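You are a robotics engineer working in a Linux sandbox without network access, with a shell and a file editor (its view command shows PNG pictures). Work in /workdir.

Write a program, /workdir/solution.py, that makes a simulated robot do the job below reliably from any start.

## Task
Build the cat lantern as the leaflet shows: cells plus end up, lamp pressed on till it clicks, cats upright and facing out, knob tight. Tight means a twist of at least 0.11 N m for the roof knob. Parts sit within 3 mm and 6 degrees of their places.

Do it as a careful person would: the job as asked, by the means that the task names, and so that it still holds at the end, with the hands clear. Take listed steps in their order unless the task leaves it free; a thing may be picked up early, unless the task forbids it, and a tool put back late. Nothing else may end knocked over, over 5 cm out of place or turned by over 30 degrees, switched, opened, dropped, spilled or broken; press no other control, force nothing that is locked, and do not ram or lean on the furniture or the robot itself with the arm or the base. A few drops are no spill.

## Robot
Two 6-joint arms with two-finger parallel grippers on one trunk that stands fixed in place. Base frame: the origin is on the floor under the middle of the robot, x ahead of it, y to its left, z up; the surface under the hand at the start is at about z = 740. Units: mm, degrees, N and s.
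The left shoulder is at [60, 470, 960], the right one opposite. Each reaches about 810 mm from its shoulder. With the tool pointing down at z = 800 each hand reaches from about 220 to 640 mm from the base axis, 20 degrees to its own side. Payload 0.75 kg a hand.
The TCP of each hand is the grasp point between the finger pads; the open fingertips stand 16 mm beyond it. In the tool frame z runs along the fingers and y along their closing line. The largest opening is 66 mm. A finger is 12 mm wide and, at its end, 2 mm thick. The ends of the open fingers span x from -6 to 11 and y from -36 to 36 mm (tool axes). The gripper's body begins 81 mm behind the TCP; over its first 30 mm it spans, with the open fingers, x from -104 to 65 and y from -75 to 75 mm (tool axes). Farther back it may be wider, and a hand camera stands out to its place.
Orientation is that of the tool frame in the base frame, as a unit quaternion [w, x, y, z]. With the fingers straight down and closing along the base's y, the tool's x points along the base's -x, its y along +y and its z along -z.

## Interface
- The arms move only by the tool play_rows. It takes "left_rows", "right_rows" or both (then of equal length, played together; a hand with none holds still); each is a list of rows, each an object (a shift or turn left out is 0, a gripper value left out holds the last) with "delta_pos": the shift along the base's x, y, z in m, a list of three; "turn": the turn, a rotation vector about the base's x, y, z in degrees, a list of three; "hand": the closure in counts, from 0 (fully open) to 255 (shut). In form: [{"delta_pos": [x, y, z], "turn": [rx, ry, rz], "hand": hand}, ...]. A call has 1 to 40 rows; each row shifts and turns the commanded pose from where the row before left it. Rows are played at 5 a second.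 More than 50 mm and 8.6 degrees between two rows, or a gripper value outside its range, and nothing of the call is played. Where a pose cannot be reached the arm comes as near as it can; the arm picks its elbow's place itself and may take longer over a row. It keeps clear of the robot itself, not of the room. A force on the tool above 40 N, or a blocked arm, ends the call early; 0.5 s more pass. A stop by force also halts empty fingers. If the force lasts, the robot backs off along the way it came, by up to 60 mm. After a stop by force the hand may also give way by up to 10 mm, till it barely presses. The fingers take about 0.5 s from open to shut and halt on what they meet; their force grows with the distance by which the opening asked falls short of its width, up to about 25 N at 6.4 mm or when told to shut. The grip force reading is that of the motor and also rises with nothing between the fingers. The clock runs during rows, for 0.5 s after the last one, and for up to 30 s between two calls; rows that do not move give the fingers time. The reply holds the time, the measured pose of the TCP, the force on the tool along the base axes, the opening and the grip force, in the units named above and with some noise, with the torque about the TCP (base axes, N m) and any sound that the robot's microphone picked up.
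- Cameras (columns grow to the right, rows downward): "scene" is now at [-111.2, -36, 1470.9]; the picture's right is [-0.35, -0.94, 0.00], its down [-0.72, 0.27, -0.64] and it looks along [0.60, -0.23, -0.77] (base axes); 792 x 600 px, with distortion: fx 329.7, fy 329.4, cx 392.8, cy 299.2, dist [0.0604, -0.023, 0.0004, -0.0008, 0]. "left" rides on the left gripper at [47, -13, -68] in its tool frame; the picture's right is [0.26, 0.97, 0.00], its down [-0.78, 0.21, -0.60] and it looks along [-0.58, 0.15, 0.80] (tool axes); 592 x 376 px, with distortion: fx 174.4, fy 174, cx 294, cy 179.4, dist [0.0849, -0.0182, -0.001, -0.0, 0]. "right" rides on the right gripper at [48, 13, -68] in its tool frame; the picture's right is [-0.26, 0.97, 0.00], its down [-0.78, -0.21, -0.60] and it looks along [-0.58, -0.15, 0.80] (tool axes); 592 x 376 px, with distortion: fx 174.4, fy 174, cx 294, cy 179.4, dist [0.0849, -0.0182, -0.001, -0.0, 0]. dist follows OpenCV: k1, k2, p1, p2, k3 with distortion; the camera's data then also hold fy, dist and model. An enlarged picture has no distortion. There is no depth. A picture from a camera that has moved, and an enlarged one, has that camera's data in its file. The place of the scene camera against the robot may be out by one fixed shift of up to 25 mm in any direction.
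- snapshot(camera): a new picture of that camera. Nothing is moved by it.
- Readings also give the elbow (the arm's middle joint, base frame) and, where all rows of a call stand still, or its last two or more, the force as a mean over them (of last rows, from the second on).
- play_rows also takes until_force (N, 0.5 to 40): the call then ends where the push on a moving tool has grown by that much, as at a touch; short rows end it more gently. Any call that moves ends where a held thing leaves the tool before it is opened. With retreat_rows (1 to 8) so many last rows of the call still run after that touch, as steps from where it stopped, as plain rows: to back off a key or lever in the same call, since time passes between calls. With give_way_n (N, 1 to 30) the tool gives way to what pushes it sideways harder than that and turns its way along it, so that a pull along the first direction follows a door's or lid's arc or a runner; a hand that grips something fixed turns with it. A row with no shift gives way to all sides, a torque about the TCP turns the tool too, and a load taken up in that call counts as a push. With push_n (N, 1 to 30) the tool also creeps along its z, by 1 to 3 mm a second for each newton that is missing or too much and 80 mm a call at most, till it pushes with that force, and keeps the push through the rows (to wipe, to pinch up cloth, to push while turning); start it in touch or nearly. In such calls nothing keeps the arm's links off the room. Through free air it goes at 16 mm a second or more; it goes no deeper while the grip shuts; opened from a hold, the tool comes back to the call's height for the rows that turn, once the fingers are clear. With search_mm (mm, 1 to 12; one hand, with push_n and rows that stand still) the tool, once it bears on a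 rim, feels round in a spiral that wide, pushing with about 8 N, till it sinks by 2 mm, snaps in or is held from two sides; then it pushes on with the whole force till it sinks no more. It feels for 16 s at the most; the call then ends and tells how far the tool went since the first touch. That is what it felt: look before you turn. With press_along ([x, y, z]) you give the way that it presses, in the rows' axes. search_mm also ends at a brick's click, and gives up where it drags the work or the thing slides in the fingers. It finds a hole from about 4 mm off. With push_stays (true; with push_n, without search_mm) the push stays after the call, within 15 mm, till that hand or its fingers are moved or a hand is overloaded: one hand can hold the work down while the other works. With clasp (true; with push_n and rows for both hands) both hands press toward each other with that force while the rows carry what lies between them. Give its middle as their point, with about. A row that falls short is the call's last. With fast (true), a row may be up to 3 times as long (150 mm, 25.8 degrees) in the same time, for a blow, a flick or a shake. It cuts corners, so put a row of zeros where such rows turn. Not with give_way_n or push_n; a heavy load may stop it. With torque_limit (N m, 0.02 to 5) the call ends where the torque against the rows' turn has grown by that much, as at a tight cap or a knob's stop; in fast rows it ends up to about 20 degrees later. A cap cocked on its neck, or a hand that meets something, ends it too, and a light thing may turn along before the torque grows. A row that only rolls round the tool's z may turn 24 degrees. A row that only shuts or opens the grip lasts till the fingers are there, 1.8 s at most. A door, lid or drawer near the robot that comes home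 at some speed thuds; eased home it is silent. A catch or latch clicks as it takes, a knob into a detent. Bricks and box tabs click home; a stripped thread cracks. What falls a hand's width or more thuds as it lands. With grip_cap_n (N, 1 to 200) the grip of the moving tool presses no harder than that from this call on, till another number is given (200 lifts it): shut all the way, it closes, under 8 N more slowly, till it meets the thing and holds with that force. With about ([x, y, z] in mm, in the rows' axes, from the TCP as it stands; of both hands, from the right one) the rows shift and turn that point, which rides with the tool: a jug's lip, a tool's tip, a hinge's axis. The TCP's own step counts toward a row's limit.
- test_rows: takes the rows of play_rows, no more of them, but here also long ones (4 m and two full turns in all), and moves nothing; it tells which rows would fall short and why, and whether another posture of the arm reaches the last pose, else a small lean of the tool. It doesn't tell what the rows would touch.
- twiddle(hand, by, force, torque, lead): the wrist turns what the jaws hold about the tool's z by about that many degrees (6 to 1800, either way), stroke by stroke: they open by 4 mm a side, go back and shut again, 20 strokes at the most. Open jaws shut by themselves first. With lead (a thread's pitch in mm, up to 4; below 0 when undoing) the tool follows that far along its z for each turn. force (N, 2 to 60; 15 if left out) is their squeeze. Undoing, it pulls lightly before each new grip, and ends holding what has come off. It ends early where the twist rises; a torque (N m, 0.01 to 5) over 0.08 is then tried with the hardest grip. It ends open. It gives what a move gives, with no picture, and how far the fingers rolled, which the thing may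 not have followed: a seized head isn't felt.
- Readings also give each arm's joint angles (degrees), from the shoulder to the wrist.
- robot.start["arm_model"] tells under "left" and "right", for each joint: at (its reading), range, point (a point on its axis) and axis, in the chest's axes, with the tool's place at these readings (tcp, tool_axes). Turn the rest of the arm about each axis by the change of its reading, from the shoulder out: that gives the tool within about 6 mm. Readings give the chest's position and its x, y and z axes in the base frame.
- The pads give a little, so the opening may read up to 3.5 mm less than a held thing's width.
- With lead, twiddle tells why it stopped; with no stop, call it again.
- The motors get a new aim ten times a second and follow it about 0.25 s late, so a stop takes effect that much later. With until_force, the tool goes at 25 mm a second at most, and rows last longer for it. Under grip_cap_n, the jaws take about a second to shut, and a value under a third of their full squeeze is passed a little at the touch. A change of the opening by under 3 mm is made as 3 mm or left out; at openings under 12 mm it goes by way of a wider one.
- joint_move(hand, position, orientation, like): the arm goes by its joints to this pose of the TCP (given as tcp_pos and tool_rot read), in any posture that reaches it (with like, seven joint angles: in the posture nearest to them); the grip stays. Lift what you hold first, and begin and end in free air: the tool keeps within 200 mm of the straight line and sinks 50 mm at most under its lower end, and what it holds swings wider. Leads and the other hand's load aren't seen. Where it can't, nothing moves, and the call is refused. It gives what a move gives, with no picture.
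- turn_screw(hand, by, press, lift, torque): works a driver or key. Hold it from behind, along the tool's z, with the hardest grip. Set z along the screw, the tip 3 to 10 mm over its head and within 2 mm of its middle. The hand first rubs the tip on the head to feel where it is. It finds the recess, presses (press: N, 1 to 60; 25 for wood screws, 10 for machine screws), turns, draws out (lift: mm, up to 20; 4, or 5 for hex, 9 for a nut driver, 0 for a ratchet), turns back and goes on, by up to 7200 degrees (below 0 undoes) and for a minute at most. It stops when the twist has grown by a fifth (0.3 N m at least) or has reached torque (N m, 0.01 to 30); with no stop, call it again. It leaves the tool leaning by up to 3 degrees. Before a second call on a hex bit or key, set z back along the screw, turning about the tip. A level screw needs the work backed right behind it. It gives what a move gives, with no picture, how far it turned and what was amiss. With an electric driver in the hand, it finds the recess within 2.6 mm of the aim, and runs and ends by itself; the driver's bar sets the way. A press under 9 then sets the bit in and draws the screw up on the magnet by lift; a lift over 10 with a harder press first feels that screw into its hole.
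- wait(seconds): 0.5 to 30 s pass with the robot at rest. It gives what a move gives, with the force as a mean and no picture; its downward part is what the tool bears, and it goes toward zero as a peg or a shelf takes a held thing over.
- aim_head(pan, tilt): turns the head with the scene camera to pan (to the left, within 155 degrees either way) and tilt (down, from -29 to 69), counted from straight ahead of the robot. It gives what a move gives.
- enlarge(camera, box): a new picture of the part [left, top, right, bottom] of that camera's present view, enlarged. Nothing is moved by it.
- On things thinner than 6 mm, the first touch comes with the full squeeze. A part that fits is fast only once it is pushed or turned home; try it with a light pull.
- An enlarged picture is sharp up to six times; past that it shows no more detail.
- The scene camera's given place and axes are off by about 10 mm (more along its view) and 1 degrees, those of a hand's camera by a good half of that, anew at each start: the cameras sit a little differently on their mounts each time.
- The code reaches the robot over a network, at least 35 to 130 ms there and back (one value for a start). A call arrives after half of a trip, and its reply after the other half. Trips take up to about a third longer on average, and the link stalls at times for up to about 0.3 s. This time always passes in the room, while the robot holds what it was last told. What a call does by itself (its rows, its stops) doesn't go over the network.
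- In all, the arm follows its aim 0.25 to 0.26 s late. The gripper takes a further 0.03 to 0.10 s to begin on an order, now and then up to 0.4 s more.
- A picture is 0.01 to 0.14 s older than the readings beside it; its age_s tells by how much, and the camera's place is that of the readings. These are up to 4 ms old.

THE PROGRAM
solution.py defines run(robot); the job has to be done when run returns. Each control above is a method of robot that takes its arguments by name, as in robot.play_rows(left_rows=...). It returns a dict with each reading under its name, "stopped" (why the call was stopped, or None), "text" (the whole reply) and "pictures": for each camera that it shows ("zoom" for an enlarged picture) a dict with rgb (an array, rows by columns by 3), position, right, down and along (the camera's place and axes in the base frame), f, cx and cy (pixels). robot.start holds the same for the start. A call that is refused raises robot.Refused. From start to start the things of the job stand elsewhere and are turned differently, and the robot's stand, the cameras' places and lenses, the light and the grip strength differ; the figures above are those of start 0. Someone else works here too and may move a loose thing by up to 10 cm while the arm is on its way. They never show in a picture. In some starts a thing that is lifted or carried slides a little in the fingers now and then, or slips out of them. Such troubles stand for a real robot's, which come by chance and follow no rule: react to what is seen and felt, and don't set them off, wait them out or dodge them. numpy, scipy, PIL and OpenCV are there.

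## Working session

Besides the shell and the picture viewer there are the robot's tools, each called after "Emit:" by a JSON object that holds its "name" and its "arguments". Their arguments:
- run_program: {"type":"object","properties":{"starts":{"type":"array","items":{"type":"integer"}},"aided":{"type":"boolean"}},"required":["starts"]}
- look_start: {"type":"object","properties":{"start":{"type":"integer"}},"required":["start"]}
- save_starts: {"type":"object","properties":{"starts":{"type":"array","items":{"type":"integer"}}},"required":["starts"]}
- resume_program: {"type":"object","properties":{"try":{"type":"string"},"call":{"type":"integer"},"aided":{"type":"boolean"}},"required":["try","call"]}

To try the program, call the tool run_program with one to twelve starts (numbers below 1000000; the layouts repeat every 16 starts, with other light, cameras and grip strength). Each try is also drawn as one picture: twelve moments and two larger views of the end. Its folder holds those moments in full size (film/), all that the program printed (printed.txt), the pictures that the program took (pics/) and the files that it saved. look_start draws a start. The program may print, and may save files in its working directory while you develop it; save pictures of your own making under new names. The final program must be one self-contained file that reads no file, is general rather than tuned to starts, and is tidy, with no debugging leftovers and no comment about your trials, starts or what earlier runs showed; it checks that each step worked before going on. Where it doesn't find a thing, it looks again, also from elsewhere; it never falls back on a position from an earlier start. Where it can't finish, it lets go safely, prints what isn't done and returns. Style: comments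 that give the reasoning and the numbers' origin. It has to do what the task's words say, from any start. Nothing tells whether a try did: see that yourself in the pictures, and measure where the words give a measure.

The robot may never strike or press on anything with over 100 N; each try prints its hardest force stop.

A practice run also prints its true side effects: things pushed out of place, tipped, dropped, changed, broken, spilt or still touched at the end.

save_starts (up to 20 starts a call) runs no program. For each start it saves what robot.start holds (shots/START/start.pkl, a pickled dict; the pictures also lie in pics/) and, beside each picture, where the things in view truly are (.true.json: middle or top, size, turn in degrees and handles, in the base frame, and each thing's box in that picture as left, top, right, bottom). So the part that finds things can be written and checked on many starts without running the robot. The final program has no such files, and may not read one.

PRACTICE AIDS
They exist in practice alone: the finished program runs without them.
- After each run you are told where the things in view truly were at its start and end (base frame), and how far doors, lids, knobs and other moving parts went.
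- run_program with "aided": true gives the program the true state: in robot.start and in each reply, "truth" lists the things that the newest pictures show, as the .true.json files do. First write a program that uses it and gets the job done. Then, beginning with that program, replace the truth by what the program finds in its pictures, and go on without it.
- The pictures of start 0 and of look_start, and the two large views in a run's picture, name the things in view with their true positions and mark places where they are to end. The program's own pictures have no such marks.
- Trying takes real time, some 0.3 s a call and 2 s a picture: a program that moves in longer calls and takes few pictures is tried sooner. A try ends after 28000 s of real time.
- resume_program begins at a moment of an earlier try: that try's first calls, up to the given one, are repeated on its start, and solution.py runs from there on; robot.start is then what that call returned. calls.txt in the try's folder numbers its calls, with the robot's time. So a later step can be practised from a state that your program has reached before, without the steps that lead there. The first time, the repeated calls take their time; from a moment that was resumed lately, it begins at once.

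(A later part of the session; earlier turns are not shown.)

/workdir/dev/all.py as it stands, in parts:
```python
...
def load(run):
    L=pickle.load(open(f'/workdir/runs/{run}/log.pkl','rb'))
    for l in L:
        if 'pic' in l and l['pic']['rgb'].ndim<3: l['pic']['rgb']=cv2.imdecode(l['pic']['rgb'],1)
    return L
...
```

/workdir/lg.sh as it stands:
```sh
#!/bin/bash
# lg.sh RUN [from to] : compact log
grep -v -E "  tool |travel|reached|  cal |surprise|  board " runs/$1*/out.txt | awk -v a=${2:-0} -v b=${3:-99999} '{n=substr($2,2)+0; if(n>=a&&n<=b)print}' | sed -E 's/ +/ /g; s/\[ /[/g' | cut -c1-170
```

```bash
cd /workdir && ./lg.sh 013_start21 735 | cut -c1-140 | head -70; echo; ./lg.sh 013_start23 | grep -E "TROUBLE|BLOCKED|reply|CHOSE|GAVE|bring" | cut -c1-130 | head -100
```

```text
 938.9 #735 down -1.50 [0.01 0.07 0.55] [1. 0.9 -1.7]
 942.3 #741 measure top frame [(0.79, 931), (0.85, 959)] [-0.09 0. -1.32 0.04 -0.11 0.24]
 942.3 #741 SEATED top frame [-0.64 0.09 -1.32 0.04 -0.11 0.5 ]
 942.3 #741 CHOSE roof [31.38 -341.16 28.04] right tilt 0.00 [0. 0. 41.5]
 948.1 #747 measure roof [(0.92, 368), (0.9, 505)] [-1.14 0.19 0.62 0.07 -0.03 -0.13]
 955.4 #751 gripped roof 26.60 [0.61 0.73 -0.65 0.1 0.22 -0.22] [5.9 -1. 0.3]
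 957.4 #752 bring right 0.05 0 inf
 961.5 #757 measure roof [(0.84, 374), (0.89, 439)] [-0.17 0.72 -0.28 0.31 -0.19 -0.29]
 964.8 #763 measure roof [(0.85, 375), (0.81, 431), (0.85, 375)] [0.02 -0. 0.01 -0.06 0.04 -0.02]
 964.8 #763 hover [1.22 0.41 -0.24] [0.8 0. -2.9]
 969.3 #764 down -1.00 [0.54 0.31 0.85] [3.8 3.1 -1.4]
 972.9 #770 measure roof [(0.9, 367), (0.87, 528)] [0.6 -0.06 -0.93 -0.18 -0.13 -0.02]
 972.9 #770 SEATED roof [0.22 0.66 -0.93 -0.18 -0.13 0.4 ]
 972.9 #770 CHOSE knob [-93.11 -48.93 13.27] right tilt 15.00 [0. -0. 17.5]
 981.3 #776 measure knob [(1.0, 121), (0.79, 39)] [-0.67 -0.45 -0.6 0.01 0.63 -1.29]
 988.6 #780 gripped knob 25.50 [-0.54 0.14 -1.27 0.16 -0.01 0.24] [1.4 3. 0.3]
 990.6 #781 bring right 0.26 0 inf
 996.6 #786 measure knob [(0.86, 154), (0.56, 75)] [0.48 -0.47 0.47 -0.54 -0.39 0.6 ]
 999.4 #792 measure knob [(0.85, 152), (0.57, 75), (0.84, 231)] [0.18 0.01 0.04 -0.02 -0.56 0.23]
 999.4 #792 hover [1.08 0.18 2.38] [-1.1 -0.7 0.6]
1003.6 #793 down 3.00 [0.51 0.06 3.28] [-5.3 -4.1 -0.6]
1005.4 #794 down -1.00 [0.68 0.23 7.24] [-2.3 -1.5 3.9]
1005.4 #794 knob at [0.19 0.62 147.84] [-2.3 -1.5 3.9]
1039.0 #795 reply twiddle the arm has no room for the strokes []
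1039.0 #795 twiddle [-2.83 -0.26 147.85] [4.6 2.7 2. ] t: 1039.0
1115.8 #797 twiddle [-0.43 -2.47 143.17] [6.3 5.9 -0.9] t: 1115.8
1154.1 #799 reply twiddle the arm has no room for the strokes []
1154.1 #799 twiddle [-1.7 -2.23 143.78] [3.4 2.7 -0.5] t: 1154.1
1158.2 #806 measure knob [(0.88, 176), (0.82, 111)] [0.73 0.95 5.45 0.88 -0.29 0.95]
1158.2 #806 SEATED knob [0.63 0.34 5.45 0.88 -0.28 1.5 ]
1158.2 #806 TROUBLE the knob does not sit right
1158.2 #806 CHOSE knob [-0.17 -0.56 160.45] right tilt 0.00 [0. 0. 17.5]
1166.2 #812 measure knob [(0.97, 159), (0.87, 106)] [-0.39 0.33 -0.09 0.43 0.32 1.33]
1175.2 #817 gripped knob 25.50 [0.08 -2.27 -0.55 -0.31 0.04 0.49] [-1.2 -1.4 0.3]
1177.2 #818 bring right 0.01 0 inf
1179.1 #823 measure knob [(0.8, 167), (0.75, 60)] [-0.28 0.13 0.36 0.59 0.41 1.63]
1182.2 #829 measure knob [(0.82, 168), (0.77, 62), (0.84, 230)] [0. -0.06 0.01 -0.17 -0.12 0.26]
1182.2 #829 hover [0.43 -0.03 -2.01] [-5.8 -4.6 -3.8]
1186.0 #830 down 3.00 [2.6 1.38 7.06] [6.3 6.7 8.2]
1186.0 #830 BLOCKED knob
1187.4 #836 measure knob [(0.84, 176), (0.53, 68), (0.79, 228)] [0.13 -0.19 -0.1 -0.71 -0.66 0.26]
1187.4 #836 hover [0.59 0.13 0.02] [0.9 0.7 -2.4]
1191.4 #837 down 3.00 [4.08 0.56 7.92] [-1.3 -1. 6.1]
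1191.4 #837 BLOCKED knob
1192.8 #843 measure knob [(0.85, 176), (0.52, 66), (0.8, 224)] [0.07 0.14 0.24 0.6 -0.05 -0.59]
1192.8 #843 hover [0.72 0.16 0.23] [-5.9 -5.1 -4. ]
1196.8 #844 down 3.00 [4.68 -0.02 7.88] [-1.2 -0.3 6.9]
1196.8 #844 BLOCKED knob
1198.2 #850 measure knob [(0.86, 177), (0.59, 68), (0.82, 232)] [-0.04 0.07 0.05 0.28 0.06 0.25]
1198.2 #850 hover [0.66 0.26 -0.42] [-5.6 -4.9 -3.9]
1202.2 #851 down 3.00 [5. -0.01 8.34] [4.2 3.3 11.1]
1202.2 #851 BLOCKED knob
1203.5 #857 measure knob [(0.89, 181), (0.64, 69), (0.81, 207)] [0.18 0.04 0.36 0.27 -0.14 -0.33]
1203.5 #857 hover [0.5 0.12 1.18] [-1.1 -1.3 -0.5]
1207.8 #858 down 3.00 [4.7 -0.55 8.52] [4.1 4. 10.4]
1207.8 #858 BLOCKED knob
1209.2 #864 measure knob [(0.87, 181), (0.6, 70), (0.82, 212)] [0.02 0.09 -0.01 0.2 -0.16 1.08]
1209.2 #864 hover [0.52 0.16 0.84] [-6.7 -5.9 -4.3]
1213.4 #865 down 3.00 [4.71 -0.24 9.04] [6.3 5.6 10.3]
1213.4 #865 BLOCKED knob
1213.4 #865 TROUBLE the knob does not go into its seat
1213.4 #865 bring right 0.10 0 inf
1216.4 #870 measure knob [(0.84, 165), (0.84, 55)] [0.18 0.15 0.15 0.69 -0.19 -1.08]
1219.6 #876 measure knob [(0.87, 164), (0.8, 49), (0.84, 238)] [-0.16 0.01 -0.21 -0.08 0.07 0.15]
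1219.6 #876 hover [2.67 -0.46 -0.79] [3.2 3.1 -1.6]
1223.6 #877 down 3.00 [4.58 1.13 9.65] [1.6 1.5 8.9]
1223.6 #877 BLOCKED knob
1225.0 #883 measure knob [(0.88, 168), (0.73, 51), (0.83, 241)] [0.13 0.1 -0.04 0.18 -0.46 -0.03]
1225.0 #883 hover [2.72 -1.21 -0.61] [0.3 0.6 -2.5]
1228.9 #884 down 3.00 [4.61 0.49 9.55] [2.3 2.1 9.2]

 125.2 #54 CHOSE cell [-115. 377.85 11.21] right tilt 30.00 [-0. -0. 41.]
 170.1 #64 bring right 1.53 0 inf
 183.3 #76 BLOCKED cell
 193.9 #90 CHOSE cell [-41.79 282.92 25.12] right tilt 15.00 [-0. -0. 41.]
 211.2 #102 bring right 0.52 0 inf
 228.5 #121 TROUBLE the cell does not sit right
 228.5 #121 CHOSE cell [13.98 0.91 36.51] right tilt 0.00 [0. 0. 41.]
 243.9 #136 bring right 0.11 0 inf
 253.6 #148 BLOCKED cell
 264.2 #162 CHOSE cell [-161.3 169.79 -7.02] left tilt 90.00 [0. 0. 25.]
 287.8 #175 bring left inf 0 8.84
 317.8 #206 bring right 0.19 0 inf
 334.9 #225 CHOSE lamp [-105.21 73.12 10.51] right tilt 0.00 [0. 0. 15.]
 347.3 #235 bring right 0.02 0 inf
 356.7 #247 BLOCKED lamp
 362.3 #254 BLOCKED lamp
 396.0 #288 CHOSE diffuser [-92.15 14.11 9.08] right tilt 0.00 [0. 0. 9.]
 408.7 #298 bring right 0.02 0 inf
 423.2 #317 CHOSE post [-7.8 122.1 46.45] right tilt 0.00 [-0. 0. 50.]
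 444.6 #329 bring right 0.08 0 inf
 454.4 #341 BLOCKED post
 464.8 #355 CHOSE post [47.2 172.1 46.45] right tilt 7.00 [0. -0. 74.]
 480.8 #367 bring right 0.08 0 inf
 495.7 #386 CHOSE post [47.2 122.1 46.45] right tilt 0.00 [0. 0. 50.]
 509.3 #396 bring right 0.17 0 inf
 520.6 #408 BLOCKED post
 531.2 #422 CHOSE post [102.2 172.1 46.45] right tilt 15.00 [0. -0. 74.]
 547.7 #434 bring right 0.26 0 inf
 562.9 #453 CHOSE post [102.2 122.1 46.45] right tilt 7.00 [-0. 0. 74.]
 578.7 #469 bring right 0.07 0 inf
 594.2 #488 CHOSE post [-7.8 172.1 46.45] right tilt 0.00 [0. -0. 50.]
 607.5 #498 bring right 0.10 0 inf
 623.1 #517 CHOSE panel [-6.38 245. 35.62] right tilt 15.00 [0. 0. 61.]
 644.1 #529 bring right 0.57 0 inf
 669.8 #551 CHOSE panel [103.62 245. 35.62] right tilt 45.00 [0. 0. 61.]
 685.6 #562 TROUBLE the fingers did not get hold of the panel
 685.6 #562 CHOSE panel [104.11 244.57 35.5 ] right tilt 45.00 [0. 0. 61.]
 699.3 #574 bring right 4.13 16 inf
 721.3 #595 CHOSE panel [48.62 245. 35.62] right tilt 30.00 [0. 0. 61.]
 740.8 #611 TROUBLE the fingers did not get hold of the panel
 740.8 #611 CHOSE panel [48.98 244.32 35.41] right tilt 30.00 [0. 0. 61.]
 756.6 #631 bring right 2.22 0 inf
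 784.5 #653 CHOSE panel [48.62 325. 35.62] right tilt 45.00 [0. -12. 62.]
 803.4 #670 bring right 5.00 16 inf
 815.1 #682 BLOCKED panel
 832.1 #698 CHOSE panel [103.62 325. 35.62] left tilt 37.00 [0. 14. 26.]
 854.6 #714 bring left inf 0 9.09
 883.5 #742 bring right 2.07 8 inf
 906.4 #764 TROUBLE the panel does not sit right
 906.4 #764 CHOSE panel [-24.74 40.56 62.2 ] right tilt 0.00 [0. 0. 61.]
 920.2 #774 bring right 0.04 0 inf
 941.6 #796 CHOSE panel [-6.38 325. 35.62] right tilt 30.00 [0. 0. 61.]
 958.1 #807 TROUBLE the fingers did not get hold of the panel
 958.1 #807 CHOSE panel [-5.41 324.59 35.19] right tilt 30.00 [0. -12. 62.]
 969.9 #818 bring right 4.21 16 inf
 992.8 #835 reply play_rows stopped in row 8 (right hand): the force on the tool passed its limit at 40 N (the readings are from a
 992.8 #839 CHOSE top frame [66. -170. 13.] right tilt 0.00 [23.38 -40.5 5.5 ]
1008.2 #854 bring right 0.01 0 inf
1023.6 #872 CHOSE roof [-85.01 -189.65 26.94] right tilt 0.00 [0. 0. 41.5]
1036.1 #882 bring right 0.02 0 inf
1050.4 #900 CHOSE knob [-118.21 -54.8 13.37] right tilt 0.00 [0. 0. 17.5]
1068.9 #915 bring right 0.02 0 inf
1130.7 #929 reply twiddle the arm has no room for the strokes []
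1271.9 #940 TROUBLE the knob does not sit right
1271.9 #940 CHOSE knob [-0.36 -0.08 159.44] right tilt 0.00 [0. 0. 17.5]
1289.5 #952 bring right 0.02 0 inf
1298.0 #964 BLOCKED knob
1303.0 #971 BLOCKED knob
1308.1 #978 BLOCKED knob
1313.1 #985 BLOCKED knob
1318.4 #992 BLOCKED knob
1323.9 #999 BLOCKED knob
1323.9 #999 TROUBLE the knob does not go into its seat
1323.9 #999 bring right 0.64 0 inf
1337.0 #1011 BLOCKED knob
1342.3 #1018 BLOCKED knob
1347.8 #1025 BLOCKED knob
1353.1 #1032 BLOCKED knob
1358.5 #1039 BLOCKED knob
1363.9 #1046 BLOCKED knob
1363.9 #1046 TROUBLE the knob does not go into its seat
1363.9 #1046 bring right 0.72 0 inf
1376.9 #1058 BLOCKED knob
1382.1 #1065 BLOCKED knob
1387.3 #1072 BLOCKED knob
1392.7 #1079 BLOCKED knob
1397.7 #1086 BLOCKED knob
1402.7 #1093 BLOCKED knob
1402.7 #1093 TROUBLE the knob does not go into its seat
1402.7 #1093 bring right 0.03 0 inf
1411.4 #1105 BLOCKED knob
1416.7 #1112 BLOCKED knob
1422.0 #1119 BLOCKED knob
1427.1 #1126 BLOCKED knob
1432.4 #1133 BLOCKED knob
1437.6 #1140 BLOCKED knob
1437.6 #1140 TROUBLE the knob does not go into its seat
1437.6 #1140 GAVE UP the knob does not go into its seat
```

```bash
cd /workdir && ./lg.sh 013_start23 915 960 | cut -c1-150; cat > rep.py <<'E'
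import pickle,sys,glob
L=pickle.load(open(glob.glob('/workdir/runs/'+sys.argv[1]+'*/log.pkl')[0],'rb'))
for n in map(int,sys.argv[2:]):
    name,k,r=L[n]; print('#',n,name,{a:(b if not a.endswith('rows') else len(b)) for a,b in k.items()})
    print('  '+'\n  '.join(x for x in r['text'].split('\n') if not x.startswith(('left_','chest','head','right_elbow')) ))
E
python rep.py 013_start21 794 795 797 799; python rep.py 013_start23 929 931 933; tail -3 runs/013_start23/calls.txt
```

```text
1068.9 #915 bring right 0.02 0 inf
1075.7 #920 measure knob [(0.85, 189), (0.55, 64)] [-0.82 0.13 0.68 0.31 0.66 -1.51]
1078.5 #926 measure knob [(0.87, 185), (0.54, 61), (0.86, 260)] [0.24 -0.12 0.13 -0.18 -0.49 -1.4 ]
1078.5 #926 hover [0. 1.09 0.4 ] [6.7 4.3 0.8]
1082.3 #927 down 3.00 [1.68 0.69 3.51] [9. 6.2 6.2]
1084.0 #928 down -1.00 [2.83 1.23 7.43] [7.4 4.8 10.3]
1084.0 #928 knob at [1.5 1.39 148.03] [7.4 4.8 10.3]
1130.7 #929 reply twiddle the arm has no room for the strokes []
1130.7 #929 twiddle [1.19 3.67 148.65] [-7. -3.6 0. ] t: 1130.7
1206.2 #931 twiddle [6.4 5.4 146.76] [-4.1 -2.3 2.5] t: 1206.2
1268.2 #933 twiddle [3.9 4.95 146.36] [4.5 2.9 0.2] t: 1268.2
1271.9 #940 measure knob [(0.99, 159), (0.84, 93)] [-0.84 0.74 4.44 0.29 0.43 0.79]
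1271.9 #940 SEATED knob [0.25 -0.04 4.44 0.29 0.43 -0.67]
1271.9 #940 TROUBLE the knob does not sit right
1271.9 #940 CHOSE knob [-0.36 -0.08 159.44] right tilt 0.00 [0. 0. 17.5]
1279.0 #946 measure knob [(0.96, 169), (0.87, 97)] [-0. -0.25 -0.03 -0.13 -0.3 -0.39]
1287.5 #951 gripped knob 25.50 [0.08 0.33 -0.03 -0. 0.32 -0.14] [0.6 0.9 -0.1]
1289.5 #952 bring right 0.02 0 inf
1291.3 #957 measure knob [(0.82, 176), (0.75, 64)] [-0.14 0.1 -0.04 0.4 0.73 0.39]
# 794 play_rows {'right_rows': 6}
  t: 1005.4
  right_tcp_pos: [396.4, -172.5, 928.3]
  right_tool_rot: [-0.099, -0.359, 0.926, -0.063]
  right_ft_force: [-2.3, -1.5, 3.9]
  right_torque: [0.12, -0.11, 0.0]
  right_gripper_width: 25.5
  right_finger_force: 32.7
  right_joint angles: [42.6, 30.2, 0.0, 72.7, -2.6, 90.4, 0.5]
  right joints allow a turn about the tool's z of: [170.0, -170.0]
# 795 twiddle {'hand': 'right', 'by': 720, 'force': 15, 'torque': 0.2, 'lead': 1.25}
  t: 1039.0
  right_tcp_pos: [393.5, -172.6, 928.1]
  right_tool_rot: [0.031, 0.791, 0.599, -0.117]
  right_ft_force: [4.6, 2.7, 2.0]
  right_torque: [-0.16, 0.29, 0.02]
  right_gripper_width: 26.6
  right_finger_force: 12.7
  right_joint angles: [42.7, 30.0, 0.0, 73.0, -2.2, 90.6, 148.6]
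  fingers rolled: 185.0
  strokes: 5
  stopped: the arm has no room for the strokes
# 797 twiddle {'hand': 'right', 'by': 720, 'force': 15, 'torque': 0.2, 'lead': 1.25}
  t: 1115.8
  right_tcp_pos: [396.1, -175.1, 923.4]
  right_tool_rot: [0.053, 0.911, 0.396, -0.105]
  right_ft_force: [6.3, 5.9, -0.9]
  right_mean force: [5.29, 4.58, -1.0]
  right_torque: [-0.04, 0.21, -0.05]
  right_gripper_width: 65.8
  right_finger_force: 0.2
  right_joint angles: [42.1, 30.1, 0.0, 73.8, -1.9, 89.5, 175.3]
  fingers rolled: 223.0
  strokes: 5
# 799 twiddle {'hand': 'right', 'by': 720, 'force': 15, 'torque': 0.2, 'lead': 1.25}
  t: 1154.1
  right_tcp_pos: [394.9, -175.0, 924.0]
  right_tool_rot: [0.038, 0.86, 0.496, -0.112]
  right_ft_force: [3.4, 2.7, -0.5]
  right_torque: [-0.04, -0.04, 0.06]
  right_gripper_width: 26.3
  right_finger_force: 12.8
  right_joint angles: [42.1, 30.0, 0.0, 73.9, -1.5, 89.6, 162.3]
  fingers rolled: 14.0
  strokes: 3
  stopped: the arm has no room for the strokes
# 929 twiddle {'hand': 'right', 'by': 720, 'force': 15, 'torque': 0.2, 'lead': 1.25}
  t: 1130.7
  right_tcp_pos: [439.6, -223.6, 929.4]
  right_tool_rot: [-0.01, 0.862, 0.506, 0.015]
  right_ft_force: [-7.0, -3.6, 0.0]
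  right_torque: [0.0, -0.16, 0.01]
  right_gripper_width: 26.0
  right_finger_force: 13.0
  right_joint angles: [32.5, 20.5, 0.0, 87.3, 1.1, 70.5, 151.3]
  stops so far: 1, the hardest at 40 N
  fingers rolled: 241.0
  strokes: 6
  stopped: the arm has no room for the strokes
# 931 twiddle {'hand': 'right', 'by': 720, 'force': 15, 'torque': 0.2, 'lead': 1.25}
  t: 1206.2
  right_tcp_pos: [445.0, -222.1, 927.5]
  right_tool_rot: [-0.012, 0.852, 0.523, 0.016]
  right_ft_force: [-4.1, -2.3, 2.5]
  right_mean force: [-4.68, -2.5, 1.75]
  right_torque: [-0.14, 0.04, 0.04]
  right_gripper_width: 65.5
  right_finger_force: 0.1
  right_joint angles: [32.2, 21.4, 0.0, 86.1, 1.4, 70.6, 148.6]
  stops so far: 1, the hardest at 40 N
  fingers rolled: 272.0
  strokes: 4
# 933 twiddle {'hand': 'right', 'by': 720, 'force': 15, 'torque': 0.2, 'lead': 1.25}
  t: 1268.2
  right_tcp_pos: [442.8, -222.6, 927.1]
  right_tool_rot: [-0.014, 0.847, 0.531, 0.013]
  right_ft_force: [4.5, 2.9, 0.2]
  right_mean force: [3.65, 2.13, 0.96]
  right_torque: [-0.1, 0.33, 0.01]
  right_gripper_width: 60.1
  right_finger_force: 0.1
  right_joint angles: [32.1, 21.4, 0.0, 86.3, 1.8, 70.9, 147.4]
  stops so far: 1, the hardest at 40 N
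  fingers rolled: 238.0
  strokes: 5
1138 1434.3 s enlarge
1139 1434.3 s enlarge
1140 1437.6 s play_rows
```

```bash
cd /workdir && cp solution.py keep/sol013.py && ls runs/013_start21 | grep -v "^o0" ; ls runs/013_start21/pics | head -8; ls runs/013_start21/pics | wc -l; du -sh runs/013_start21/pics; df -h /workdir | tail -1; ./lg.sh 013_start26 | grep -v -E "measure|hover|down" | tail -32; ./lg.sh 013_start26 200 | grep -E "measure|hover|down" | tail -22
```

```text
calls.txt
film
film.png
log.pkl
o1005_310.jpg
o1005_311.jpg
o1005_312.jpg
out.txt
pics
printed.txt
solution.py
000_left.json
000_left.png
000_right.json
000_right.png
000_scene.json
000_scene.png
005_zoom.json
005_zoom.png
1166
304M	runs/013_start21/pics
/dev/vda        252G  4.1G   78G   6% /
 194.1 #88 TROUBLE the cell does not sit right
 194.1 #88 CHOSE cell [14.31 -0.08 36.21] right tilt 0.00 [0. 0. 41.]
 219.3 #105 gripped cell 12.70 [0.95 -0.83 0.42 0.04 0.12 -0.05] [9.7 11.4 0.6]
 222.7 #106 bring right 0.11 0 inf
 238.4 #125 SEATED cell [-0.46 -0.09 2.54 -0.59 -0.42 -0.14]
 238.4 #125 TROUBLE the cell does not sit right
 238.4 #125 CHOSE cell [14.86 -0.17 36.09] right tilt 0.00 [0. 0. 41.]
 250.7 #135 gripped cell 12.70 [-0.04 -0.38 -0.81 -0.01 -0.1 -0.07] [3.1 4.4 -0.1]
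 254.2 #136 bring right 0.11 0 inf
 270.1 #155 SEATED cell [-0.26 0.42 2.01 -0.34 -0.72 0.01]
 270.1 #155 CHOSE cell [-40.9 346.8 25.18] left tilt 7.00 [-0. -0. 41.]
 287.1 #165 gripped cell 12.70 [0.01 -0.01 0.17 -0.01 0.11 0.21] [2.1 -1.6 -0.4]
 289.2 #166 bring left 0.07 0 inf
 308.0 #185 SEATED cell [-0.54 -0.05 1.5 -0.16 -0.43 -0.53]
 308.0 #185 CHOSE cell [-103.23 91.04 25.45] right tilt 7.00 [0. 0. 41.]
 329.4 #196 gripped cell 12.70 [-0.38 0.45 -0.12 0.04 -0.08 0.1 ] [-0.7 -0.1 -0.2]
 331.6 #197 bring right 0.10 0 inf
 349.0 #216 SEATED cell [-0.11 0.27 -0.16 0.06 0.18 0.2 ]
 349.0 #216 CHOSE lamp [-142.86 343.6 7.05] left tilt 30.00 [0. -0. 16.88]
 368.9 #226 gripped lamp 18.40 [-0.33 -0.12 -0.31 0.17 0.03 -0.02] [-2.1 1.9 2.1]
 370.9 #227 bring left 1.04 0 inf
 384.1 #239 BLOCKED lamp
 390.1 #246 BLOCKED lamp
 396.1 #253 BLOCKED lamp
 402.0 #260 BLOCKED lamp
 407.8 #267 BLOCKED lamp
 412.2 #274 BLOCKED lamp
 412.2 #274 TROUBLE the lamp does not go into its seat
 412.2 #274 bring left 4.04 0 inf
 434.1 #293 TROUBLE the lamp is not where it was
 502.1 #323 GAVE UP a lamp is nowhere to be seen
 502.1 #323 END real 746 cpu 144
 384.1 #239 down 0.50 [0.31 -1.95 6.73] [-3.1 3.1 2.5]
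 385.9 #245 measure lamp [(0.76, 338), (0.72, 18), (0.79, 404)] [0.22 0.06 0.09 0.15 -0.76 0.33]
 385.9 #245 hover [0.16 0.14 0.23] [-0.7 0.2 -1.4]
 390.1 #246 down 0.50 [1.78 -2.63 6.6 ] [2.2 -4.1 2.7]
 391.9 #252 measure lamp [(0.76, 329), (0.65, 17), (0.74, 396)] [1.54 -0.03 0.28 -0.05 -6.19 -0.85]
 391.9 #252 hover [-0.44 0.75 0.05] [-2.6 2.1 -0.7]
 396.1 #253 down 0.50 [0.72 -1.64 6.73] [1.1 -0.8 5.2]
 397.9 #259 measure lamp [(0.77, 334), (0.46, 37), (0.75, 391)] [0.12 -0.14 0.01 -0.36 -1.02 -0.75]
 397.9 #259 hover [-0.52 -0.27 -1.05] [-2. 4.4 -3.1]
 402.0 #260 down 0.50 [1.38 -3.27 6.94] [0.8 -1.2 3.9]
 403.8 #266 measure lamp [(0.72, 316), (0.44, 34), (0.71, 378)] [1.3 -0.05 0.01 0.04 -5.6 -0.79]
 403.8 #266 hover [-0.95 1.59 -2.43] [-0.3 1.2 -1.8]
 407.8 #267 down 0.50 [2.42 -3.41 5.39] [-0.9 1.1 0.8]
 409.6 #273 measure lamp [(0.76, 310), (0.84, 57), (0.79, 359)] [2.63 0.16 0.48 0.39 -11.83 -0.19]
 409.6 #273 hover [-1.96 1.78 -0.58] [-3.1 2.3 -3.1]
 412.2 #274 down 0.50 [0.05 -0.86 9. ] [2.6 0.3 2.7]
 418.1 #279 measure lamp [(0.8, 307)] [-0.38 -0.41 -0.13 -0.34 0.06 -0.17]
 421.2 #285 measure lamp [(0.5, 330), (0.53, 474)] [-4.36 0.74 -0.64 2.09 13.53 1.6 ]
 421.2 #285 hover [-18.3 3.93 -0.91] [2.5 -8.1 -1.9]
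 426.6 #286 down 0.50 [-25.36 5.55 1. ] [-5. 13.2 -1. ]
 429.4 #287 down -1.00 [-28.98 3.45 -1.51] [0.8 -7. -1.3]
 434.1 #293 measure lamp [(0.18, 228)] [0.18 -0.51 -2.63 1.29 0.38 0.06]
```

```bash
cd /workdir && cat dev/x4.py dev/j5.py dev/j6.py; cd dev; python j6.py 2>&1 | tail -50; cat ../runs/012_start21/calls.txt | awk '{print $4}' | uniq -c | head -30
```

```text
def run(robot):
    arms=[Arm(robot,'right'),Arm(robot,'left')]
    Q=[joints_for(pose((430,270,10),pointing(30,8))),joints_for(pose((330,-250,30),pointing(-40,35,40)))]
    for a,q in zip(arms,Q):
        T=a.shoulder@chain(q)[0]
        r=robot.joint_move(hand=a.side,position=T[:3,3].tolist(),orientation=np.roll(Rotation.from_matrix(T[:3,:3]).as_quat(),1).tolist()); a.read(r); a.sent=chain(q)[0]
        dbg(a.side,q,a.q-q,r['text'][-200:])
    rec=[]
    def go(ds,tag):
        rows={}
        for a,q in zip(arms,Q):
            rr=[]
            for d in ds:
                T=chain(q+d)[0]; rr.append({'delta_pos':((T[:3,3]-a.sent[:3,3])/1000).tolist(),'turn':turn_of(T@inv(a.sent)).tolist()}); a.sent=T
            rows[a.side+'_rows']=rr
        r=robot.play_rows(**rows)
        for a in arms: a.read(r)
        rec.append((tag,ds[-1],r['t'],[a.q-q for a,q in zip(arms,Q)],[a.force for a in arms]))
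    S=np.array([1,-1,1,1,1,1]); d=0
    for n,s in ((20,.1),(35,-.1),(30,.1)):
        for k in range(n): d+=s; go([d*S],'stair')
    for k in range(4): go([d*S],'hold')
    for step in (-3,2.5,-2.5,.5,.5,.5,.5,.5,-.5,-.5,-.5,-.5,-.5,-.5):
        d+=step; go([d*S],'step')
        for k in range(2): go([d*S],'hold')
    for n in (3,3,10,10,25,25):
        e=1.5 if d<0 else -1.5
        go([x*S for x in np.linspace(d,e,n+1)[1:]],'ramp%d'%n); d=e
        for k in range(2): go([d*S],'hold')
    for amp in (1.5,1.5,1.0,1.0):
        d=-d/abs(d)*.5
        go([(d+amp*(1-k/12)*(-1)**(k//2))*S for k in range(13)],'dither%.1f'%amp)
        go([d*S],'hold')
    pickle.dump((Q,rec),open('rec.pkl','wb'))
from j4 import *
def torques(run):
    L=pickle.load(open(rundir(run)+'/log.pkl','rb')); out=rebuilt(run); res={}
    cs=[c for n,k,c in L[1:] if 'left_joint angles' in c]
    for s in out:
        rows=[]
        for (t,c,q,f,qs),r in zip(out[s],cs):
            J=leverage(q,chain(q)[0][:3,3]); tau=J[:3].T@f/RAD/1000+J[3:].T@np.array(r[s+'_torque'])
            rows.append((t,c,q,tau,weight_on_joints(q),f,r[s+'_torque']))
        res[s]=[np.array(x) for x in zip(*rows[2:])]
    return res
if __name__=='__main__':
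    res=torques('012_start21'); ims=[]
    for j in range(6):
        for s in res:
            t,c,q,tau,w,f,m=res[s]; e=(c-q)[:,j]; k=np.polyfit(e,tau[:,j],1); print(s,j+1,'slope Nm/deg %.2f corr %.2f'%(k[0],np.corrcoef(e,tau[:,j])[0,1]),'w %.2f'%w[:,j].mean(),'tau range',np.percentile(tau[:,j],[5,95]))
            ims.append(plot([(np.c_[t,e-e.mean()],(0,0,255)),(np.c_[t,-tau[:,j]/tau[:,j].std()*e.std()],(220,0,0))],'%s j%d lead / torque'%(s,j+1),760,200))
    sheet(ims,cols=2)
from j5 import *
res=torques('012_start21'); ims=[]
for s,segs in (('left',[(6,19),(32,54),(68,84)]),('right',[(36,54),(72,84)])):
    t,c,q,tau,w,f,m=res[s]; E=[]
    for a,b in segs:
        e=(q-c)[a:b]; e=e-e.mean(0); J=leverage(q[a],chain(q[a])[0][:3,3]); E.append(np.c_[e@J.T,e])
    A=np.concatenate(E); print(s,'q',q[0]); print(' std',A.std(0))
    for lag in (1,2,3,5): print(' ac',lag,np.concatenate([e[lag:]*e[:-lag] for e in E]).mean(0)/A.var(0))
    print(np.corrcoef(A[:,:6].T)); print(np.corrcoef(A[:,6:].T))
left q [-36.1   -5.99 119.03  -4.01  33.96  46.59]
 std [0.47 0.51 0.48 0.13 0.14 0.14 0.1  0.09 0.11 0.26 0.17 0.32]
 ac 1 [ 0.48  0.38  0.4  -0.13  0.41  0.53  0.59  0.57  0.56  0.38  0.42  0.63]
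 ac 2 [ 0.    0.24  0.03 -0.24 -0.06  0.22  0.25  0.29  0.11 -0.13  0.03  0.19]
 ac 3 [-0.18  0.14  0.09 -0.   -0.19 -0.03  0.24 -0.05 -0.29 -0.12 -0.27 -0.02]
 ac 5 [-0.28 -0.23 -0.23  0.11 -0.43 -0.47 -0.43 -0.36 -0.48 -0.34 -0.47 -0.55]
[[ 1.    0.04  0.19 -0.03 -0.4   0.26]
 [ 0.04  1.   -0.22  0.39  0.09 -0.09]
 [ 0.19 -0.22  1.   -0.46 -0.37  0.01]
 [-0.03  0.39 -0.46  1.    0.11 -0.26]
 [-0.4   0.09 -0.37  0.11  1.   -0.01]
 [ 0.26 -0.09  0.01 -0.26 -0.01  1.  ]]
[[ 1.   -0.1   0.   -0.7   0.23  0.77]
 [-0.1   1.   -0.67  0.16  0.24 -0.17]
 [ 0.   -0.67  1.    0.   -0.61  0.04]
 [-0.7   0.16  0.    1.   -0.23 -0.86]
 [ 0.23  0.24 -0.61 -0.23  1.    0.24]
 [ 0.77 -0.17  0.04 -0.86  0.24  1.  ]]
right q [32.29 25.77 72.51 -0.41 75.02  2.4 ]
 std [0.49 0.63 0.43 0.16 0.16 0.15 0.07 0.09 0.15 0.13 0.23 0.17]
 ac 1 [0.05 0.38 0.62 0.48 0.01 0.59 0.29 0.45 0.53 0.28 0.33 0.77]
 ac 2 [-0.17 -0.15  0.3   0.21 -0.31  0.2  -0.16 -0.07  0.01 -0.02 -0.02  0.44]
 ac 3 [-0.33 -0.17  0.18 -0.01 -0.08  0.09  0.02 -0.04 -0.01 -0.    0.01  0.04]
 ac 5 [-0.33 -0.25 -0.05 -0.29 -0.15 -0.22 -0.15 -0.03 -0.24 -0.11 -0.23 -0.34]
[[ 1.    0.42  0.12  0.63 -0.66  0.07]
 [ 0.42  1.    0.01  0.58 -0.46  0.13]
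 [ 0.12  0.01  1.    0.26 -0.09 -0.1 ]
 [ 0.63  0.58  0.26  1.   -0.47  0.22]
 [-0.66 -0.46 -0.09 -0.47  1.   -0.39]
 [ 0.07  0.13 -0.1   0.22 -0.39  1.  ]]
[[ 1.    0.17 -0.05 -0.59 -0.05  0.43]
 [ 0.17  1.   -0.84  0.06  0.47  0.41]
 [-0.05 -0.84  1.   -0.16 -0.62 -0.43]
 [-0.59  0.06 -0.16  1.   -0.11 -0.42]
 [-0.05  0.47 -0.62 -0.11  1.    0.42]
 [ 0.43  0.41 -0.43 -0.42  0.42  1.  ]]
      2 joint_move
    149 play_rows
```

```bash
cd /workdir && ./lg.sh 013_start24 | grep -E "TROUBLE|BLOCKED|reply|CHOSE|GAVE|bring" | cut -c1-130 | tail -42;  ./lg.sh 013_start24 690 | cut -c1-140 | tail -48
```

```text
 658.8 #479 bring left 1.01 0 inf
 670.6 #491 BLOCKED post
 676.4 #498 BLOCKED post
 682.8 #505 BLOCKED post
 694.3 #519 CHOSE panel [-6.38 245. 35.62] left tilt 22.00 [0. 0. 61.]
 714.8 #530 bring left 2.64 0 inf
 728.8 #542 BLOCKED panel
 737.0 #549 BLOCKED panel
 744.6 #556 BLOCKED panel
 752.7 #563 BLOCKED panel
 760.9 #570 BLOCKED panel
 768.9 #577 BLOCKED panel
 768.9 #577 TROUBLE the panel does not go into its seat
 768.9 #577 bring left 2.63 0 inf
 790.8 #598 TROUBLE the panel does not sit right
 790.8 #598 CHOSE panel [48.62 325. 35.62] left tilt 22.00 [0. 0. 61.]
 812.4 #615 bring left 2.91 0 inf
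 827.6 #627 BLOCKED panel
 834.1 #634 BLOCKED panel
 840.8 #641 BLOCKED panel
 847.3 #648 BLOCKED panel
 854.0 #655 BLOCKED panel
 860.6 #662 BLOCKED panel
 860.6 #662 TROUBLE the panel does not go into its seat
 860.6 #662 bring left 3.22 0 inf
 871.7 #674 BLOCKED panel
 878.1 #681 BLOCKED panel
 890.4 #695 CHOSE panel [103.62 325. 35.62] left tilt 37.00 [0. 0. 61.]
 916.3 #712 bring left 3.99 8 inf
 936.7 #725 BLOCKED panel
 956.5 #742 CHOSE panel [-6.38 325. 35.62] left tilt 45.00 [0. 0. 61.]
 975.5 #757 bring left inf 0 18.78
 988.5 #763 TROUBLE no clear way for the right arm
 988.5 #763 bring left inf 0 18.78
 993.0 #769 TROUBLE no clear way for the right arm
 993.0 #769 bring left inf 0 18.78
 997.3 #775 TROUBLE no clear way for the right arm
 997.3 #775 bring left inf 0 18.78
1001.9 #781 TROUBLE no clear way for the right arm
1001.9 #781 bring left inf 0 18.78
1006.3 #787 TROUBLE no clear way for the right arm
1006.3 #787 GAVE UP no clear way for the right arm
 890.4 #695 measure panel [(0.61, 100), (0.44, 99)] [-0.34 -0.41 -0.51 -1.07 1.52 0.37]
 890.4 #695 SEATED panel [0.52 -0.02 -0.51 -1.08 1.51 0.9 ]
 890.4 #695 CHOSE panel [103.62 325. 35.62] left tilt 37.00 [0. 0. 61.]
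 903.6 #702 measure panel [(0.89, 224), (0.8, 139)] [-0.68 0.29 -0.36 0.1 2.93 0.03]
 906.2 #707 measure panel [(0.92, 229), (0.78, 138)] [0.11 -0.02 0.03 0.05 -0.12 -0.03]
 914.2 #711 gripped panel 1.80 [-0.24 -0.62 0.54 -0.06 -0.04 -0.12] [0.2 0.4 0.4]
 916.3 #712 bring left 3.99 8 inf
 928.0 #718 measure panel [(0.99, 184), (0.72, 67)] [0.18 -0.68 -1.23 -0.88 -0.15 -0.21]
 931.1 #724 measure panel [(0.99, 182), (0.81, 68), (0.99, 162)] [-0.02 0.12 -0.12 0.17 -0.02 -0.02]
 931.1 #724 hover [-1.28 -0.84 1.91] [2.7 -6.4 -0.2]
 936.7 #725 down 63.50 [0.99 -1.02 5.62] [-9.1 21.2 -2.8]
 936.7 #725 BLOCKED panel
 938.7 #731 measure panel [(0.98, 181), (0.79, 67), (1.0, 165)] [0.01 -0.01 0.24 -0.04 0.03 0.01]
 938.7 #731 hover [-0.75 0.92 -4.43] [3. -7.9 -1.3]
 943.6 #732 down 63.50 [-0.03 -0.03 -3.07] [10.3 -24.7 0.3]
 945.5 #733 down 52.75 [1.64 -0.29 0.64] [5.8 -10.3 0.2]
 947.7 #734 down 37.50 [0.19 0.93 0.47] [3.5 -8.1 -0.5]
 950.0 #735 down 22.25 [-0.07 0.67 -2.91] [8.8 -18.9 -1.6]
 952.4 #736 down 7.00 [0.03 0.76 0.11] [-3.2 5.4 -2.9]
 956.5 #742 measure panel [(0.9, 198), (0.67, 9)] [0.44 0.57 -1.9 0.07 0.05 0.13]
 956.5 #742 SEATED panel [0.34 1.31 0.76 0.07 0.05 -1.09]
 956.5 #742 CHOSE panel [-6.38 325. 35.62] left tilt 45.00 [0. 0. 61.]
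 964.7 #748 measure panel [(0.96, 236), (0.93, 138)] [-0.17 0.37 -0.69 0.06 2.79 0.18]
 967.2 #753 measure panel [(0.92, 233), (0.9, 143)] [-0.08 -0.09 0.13 -0.04 -0.08 -0.09]
 973.5 #756 gripped panel 1.80 [0.01 -0.32 -0.82 0.02 0.02 -0.12] [7.9 -8.3 0.1]
 975.5 #757 bring left inf 0 18.78
 986.3 #762 measure panel [(0.94, 179), (0.92, 224)] [-0. 0.76 0.16 -0.25 0.26 -0.35]
 988.5 #763 TROUBLE no clear way for the right arm
 988.5 #763 bring left inf 0 18.78
 991.0 #768 measure panel [(0.97, 186), (0.95, 225)] [-0.25 -0.71 0.53 0.1 0.11 0.04]
 993.0 #769 TROUBLE no clear way for the right arm
 993.0 #769 bring left inf 0 18.78
 995.4 #774 measure panel [(0.97, 183), (0.94, 221)] [-0.06 -0.11 -0.1 -0.08 0.06 -0. ]
 997.3 #775 TROUBLE no clear way for the right arm
 997.3 #775 bring left inf 0 18.78
 999.9 #780 measure panel [(0.97, 182), (0.92, 222)] [0.01 0.09 -0.12 0.03 -0. 0.02]
1001.9 #781 TROUBLE no clear way for the right arm
1001.9 #781 bring left inf 0 18.78
1004.2 #786 measure panel [(0.98, 182), (0.93, 222)] [-0.03 -0.09 0.2 -0.09 -0.01 -0.03]
1006.3 #787 TROUBLE no clear way for the right arm
1006.3 #787 GAVE UP no clear way for the right arm
1006.3 #787 END real 1732 cpu 212
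```

```bash
cd /workdir && ./lg.sh 013_start24 470 600 | cut -c1-150 | grep -v "measure post" | head -70; cat ov.py; python ov.py 013_start24 a 3 0.7 535 556
```

```text
 656.7 #478 gripped post 15.60 [-1.09 0.46 -0.47 0.13 -0.29 -0.18] [2. -1.6 -0.4]
 658.8 #479 bring left 1.01 0 inf
 666.5 #490 hover [0.22 1.77 -1.94] [-6.2 10.6 -3.2]
 670.6 #491 down 2.50 [1.62 -2.83 8.46] [2.5 -4. 1.2]
 670.6 #491 BLOCKED post
 672.0 #497 hover [-1.28 3.08 -0.83] [-0.3 1.4 -3. ]
 676.4 #498 down 2.50 [1.81 -2.84 7.33] [-0.6 0.4 1.4]
 676.4 #498 BLOCKED post
 678.2 #504 hover [0.7 0.72 1.17] [7. -13.2 -0.6]
 682.8 #505 down 2.50 [1. -2.12 6.93] [-5.9 10.8 0.3]
 682.8 #505 BLOCKED post
 684.8 #511 hover [-1.49 1.02 0.94] [7.2 -12.5 -0.4]
 689.4 #512 down 2.50 [0.13 -0.83 -0.96] [5.9 -10.3 -1.8]
 690.8 #513 down -1.00 [-0.15 -0.23 2.34] [-1.8 2.6 -1.5]
 694.3 #519 SEATED post [0.04 -0.82 -0.18 -0.01 -0.09 0.36]
 694.3 #519 CHOSE panel [-6.38 245. 35.62] left tilt 22.00 [0. 0. 61.]
 705.0 #525 measure panel [(0.89, 218), (0.94, 140)] [0.32 0.56 -1.01 0.17 1.12 0.07]
 712.7 #529 gripped panel 1.80 [0.25 0.21 -0.15 0.25 0.04 0.14] [0.1 -1.2 0.2]
 714.8 #530 bring left 2.64 0 inf
 720.1 #535 measure panel [(0.95, 197), (0.85, 121)] [-0.2 -0.61 2.37 -0.22 0.22 -0.53]
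 723.1 #541 measure panel [(0.93, 193), (0.83, 119), (0.97, 222)] [0.07 -0.07 0.29 0.01 -0.07 0.06]
 723.1 #541 hover [0.79 -0.27 3.07] [-3.6 4.4 -4. ]
 728.8 #542 down 63.50 [1.21 -1.98 10.72] [0.3 0.4 -1.9]
 728.8 #542 BLOCKED panel
 730.6 #548 measure panel [(0.93, 190), (0.79, 121), (0.98, 221)] [-0.03 -0.07 0.52 0.02 -0.04 0.02]
 730.6 #548 hover [-0.24 0.07 10.36] [-9.5 12.4 -4.1]
 737.0 #549 down 63.50 [0.21 -0.13 5.38] [4.9 -7. -0.9]
 737.0 #549 BLOCKED panel
 739.2 #555 measure panel [(0.95, 188), (0.91, 117), (0.97, 221)] [0.03 0.03 -0.65 -0.07 0.06 -0.02]
 739.2 #555 hover [-0.24 0.03 -0.59] [-2.6 0.7 -5.8]
 744.6 #556 down 63.50 [1.53 -0.59 7.81] [12.9 -17.6 3.5]
 744.6 #556 BLOCKED panel
 746.6 #562 measure panel [(0.95, 189), (0.84, 120), (0.98, 220)] [-0.01 0.04 -0.12 0.05 0.01 -0.02]
 746.6 #562 hover [-0.99 0.06 7.18] [-7.2 9.6 -4.5]
 752.7 #563 down 63.50 [-0.17 -1.36 9.9 ] [-10.9 15.7 -4.2]
 752.7 #563 BLOCKED panel
 754.6 #569 measure panel [(0.93, 188), (0.87, 120), (0.98, 219)] [-0.03 -0.06 0.44 -0. -0.04 0.03]
 754.6 #569 hover [1.4 -0. 10.01] [1.3 -1.7 1.2]
 760.9 #570 down 63.50 [1.13 -0.57 10.24] [-4.1 5.7 -0.5]
 760.9 #570 BLOCKED panel
 762.8 #576 measure panel [(0.94, 188), (0.86, 120), (0.97, 222)] [0.04 -0.01 -0.42 -0.07 0.03 0. ]
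 762.8 #576 hover [0.69 0.1 8.14] [-0.9 0.7 -2. ]
 768.9 #577 down 63.50 [1.88 -0.93 12.25] [-11.4 16.1 -3.2]
 768.9 #577 BLOCKED panel
 768.9 #577 TROUBLE the panel does not go into its seat
 768.9 #577 bring left 2.63 0 inf
 771.3 #582 measure panel [(0.95, 189), (0.86, 125)] [-0.06 0.07 -0.23 0.09 0.07 0.01]
 774.9 #588 measure panel [(0.94, 191), (0.89, 115), (0.99, 222)] [0.06 -0.4 0.27 -0.4 -0.07 -0.07]
 774.9 #588 hover [0.64 0.55 -3.49] [0.6 -0.6 -2.1]
 779.8 #589 down 63.50 [2.07 -2.1 3.42] [-13.1 19. -2.6]
 782.2 #590 down 50.75 [1.74 -0.19 -2.69] [-9.1 13.3 -3. ]
 784.5 #591 down 33.50 [2.92 -2.39 3.59] [3.3 -4.5 0.9]
 787.1 #592 down 16.25 [2.32 -2.6 7.68] [-0.3 -0.8 1.9]
 790.8 #598 measure panel [(0.63, 211), (0.17, 60)] [-1.62 -0.39 5.83 1.08 0.87 0.41]
 790.8 #598 SEATED panel [-1.84 -0.53 5.83 1.09 0.86 -0.33]
 790.8 #598 TROUBLE the panel does not sit right
 790.8 #598 CHOSE panel [48.62 325. 35.62] left tilt 22.00 [0. 0. 61.]
import sys,glob,cv2,numpy as np
# ov.py run out cols scale first last [step] : sheet of overlay pictures by call number
run,out,cols,sc,a,b=sys.argv[1],sys.argv[2],int(sys.argv[3]),float(sys.argv[4]),int(sys.argv[5]),int(sys.argv[6])
d=glob.glob('/workdir/runs/'+run+'*')[0]
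fs=sorted(glob.glob(d+'/o[0-9]*_*.jpg'),key=lambda f:[int(x) for x in f.split('/')[-1][1:-4].split('_')])
fs=[f for f in fs if a<=int(f.split('/')[-1][1:5])<=b]
W=int(592*sc);H=int(400*sc); S=np.zeros((H*((len(fs)+cols-1)//cols),W*cols,3),'u1')
for k,f in enumerate(fs):
    im=cv2.imread(f); s=min(W/im.shape[1],H/im.shape[0]); im=cv2.resize(im,(int(im.shape[1]*s),int(im.shape[0]*s)),interpolation=cv2.INTER_AREA if s<1 else cv2.INTER_CUBIC)
    S[k//cols*H:k//cols*H+im.shape[0],k%cols*W:k%cols*W+im.shape[1]]=im
cv2.imwrite('/workdir/pics/'+out+'.png',S); print(len(fs))
11
```

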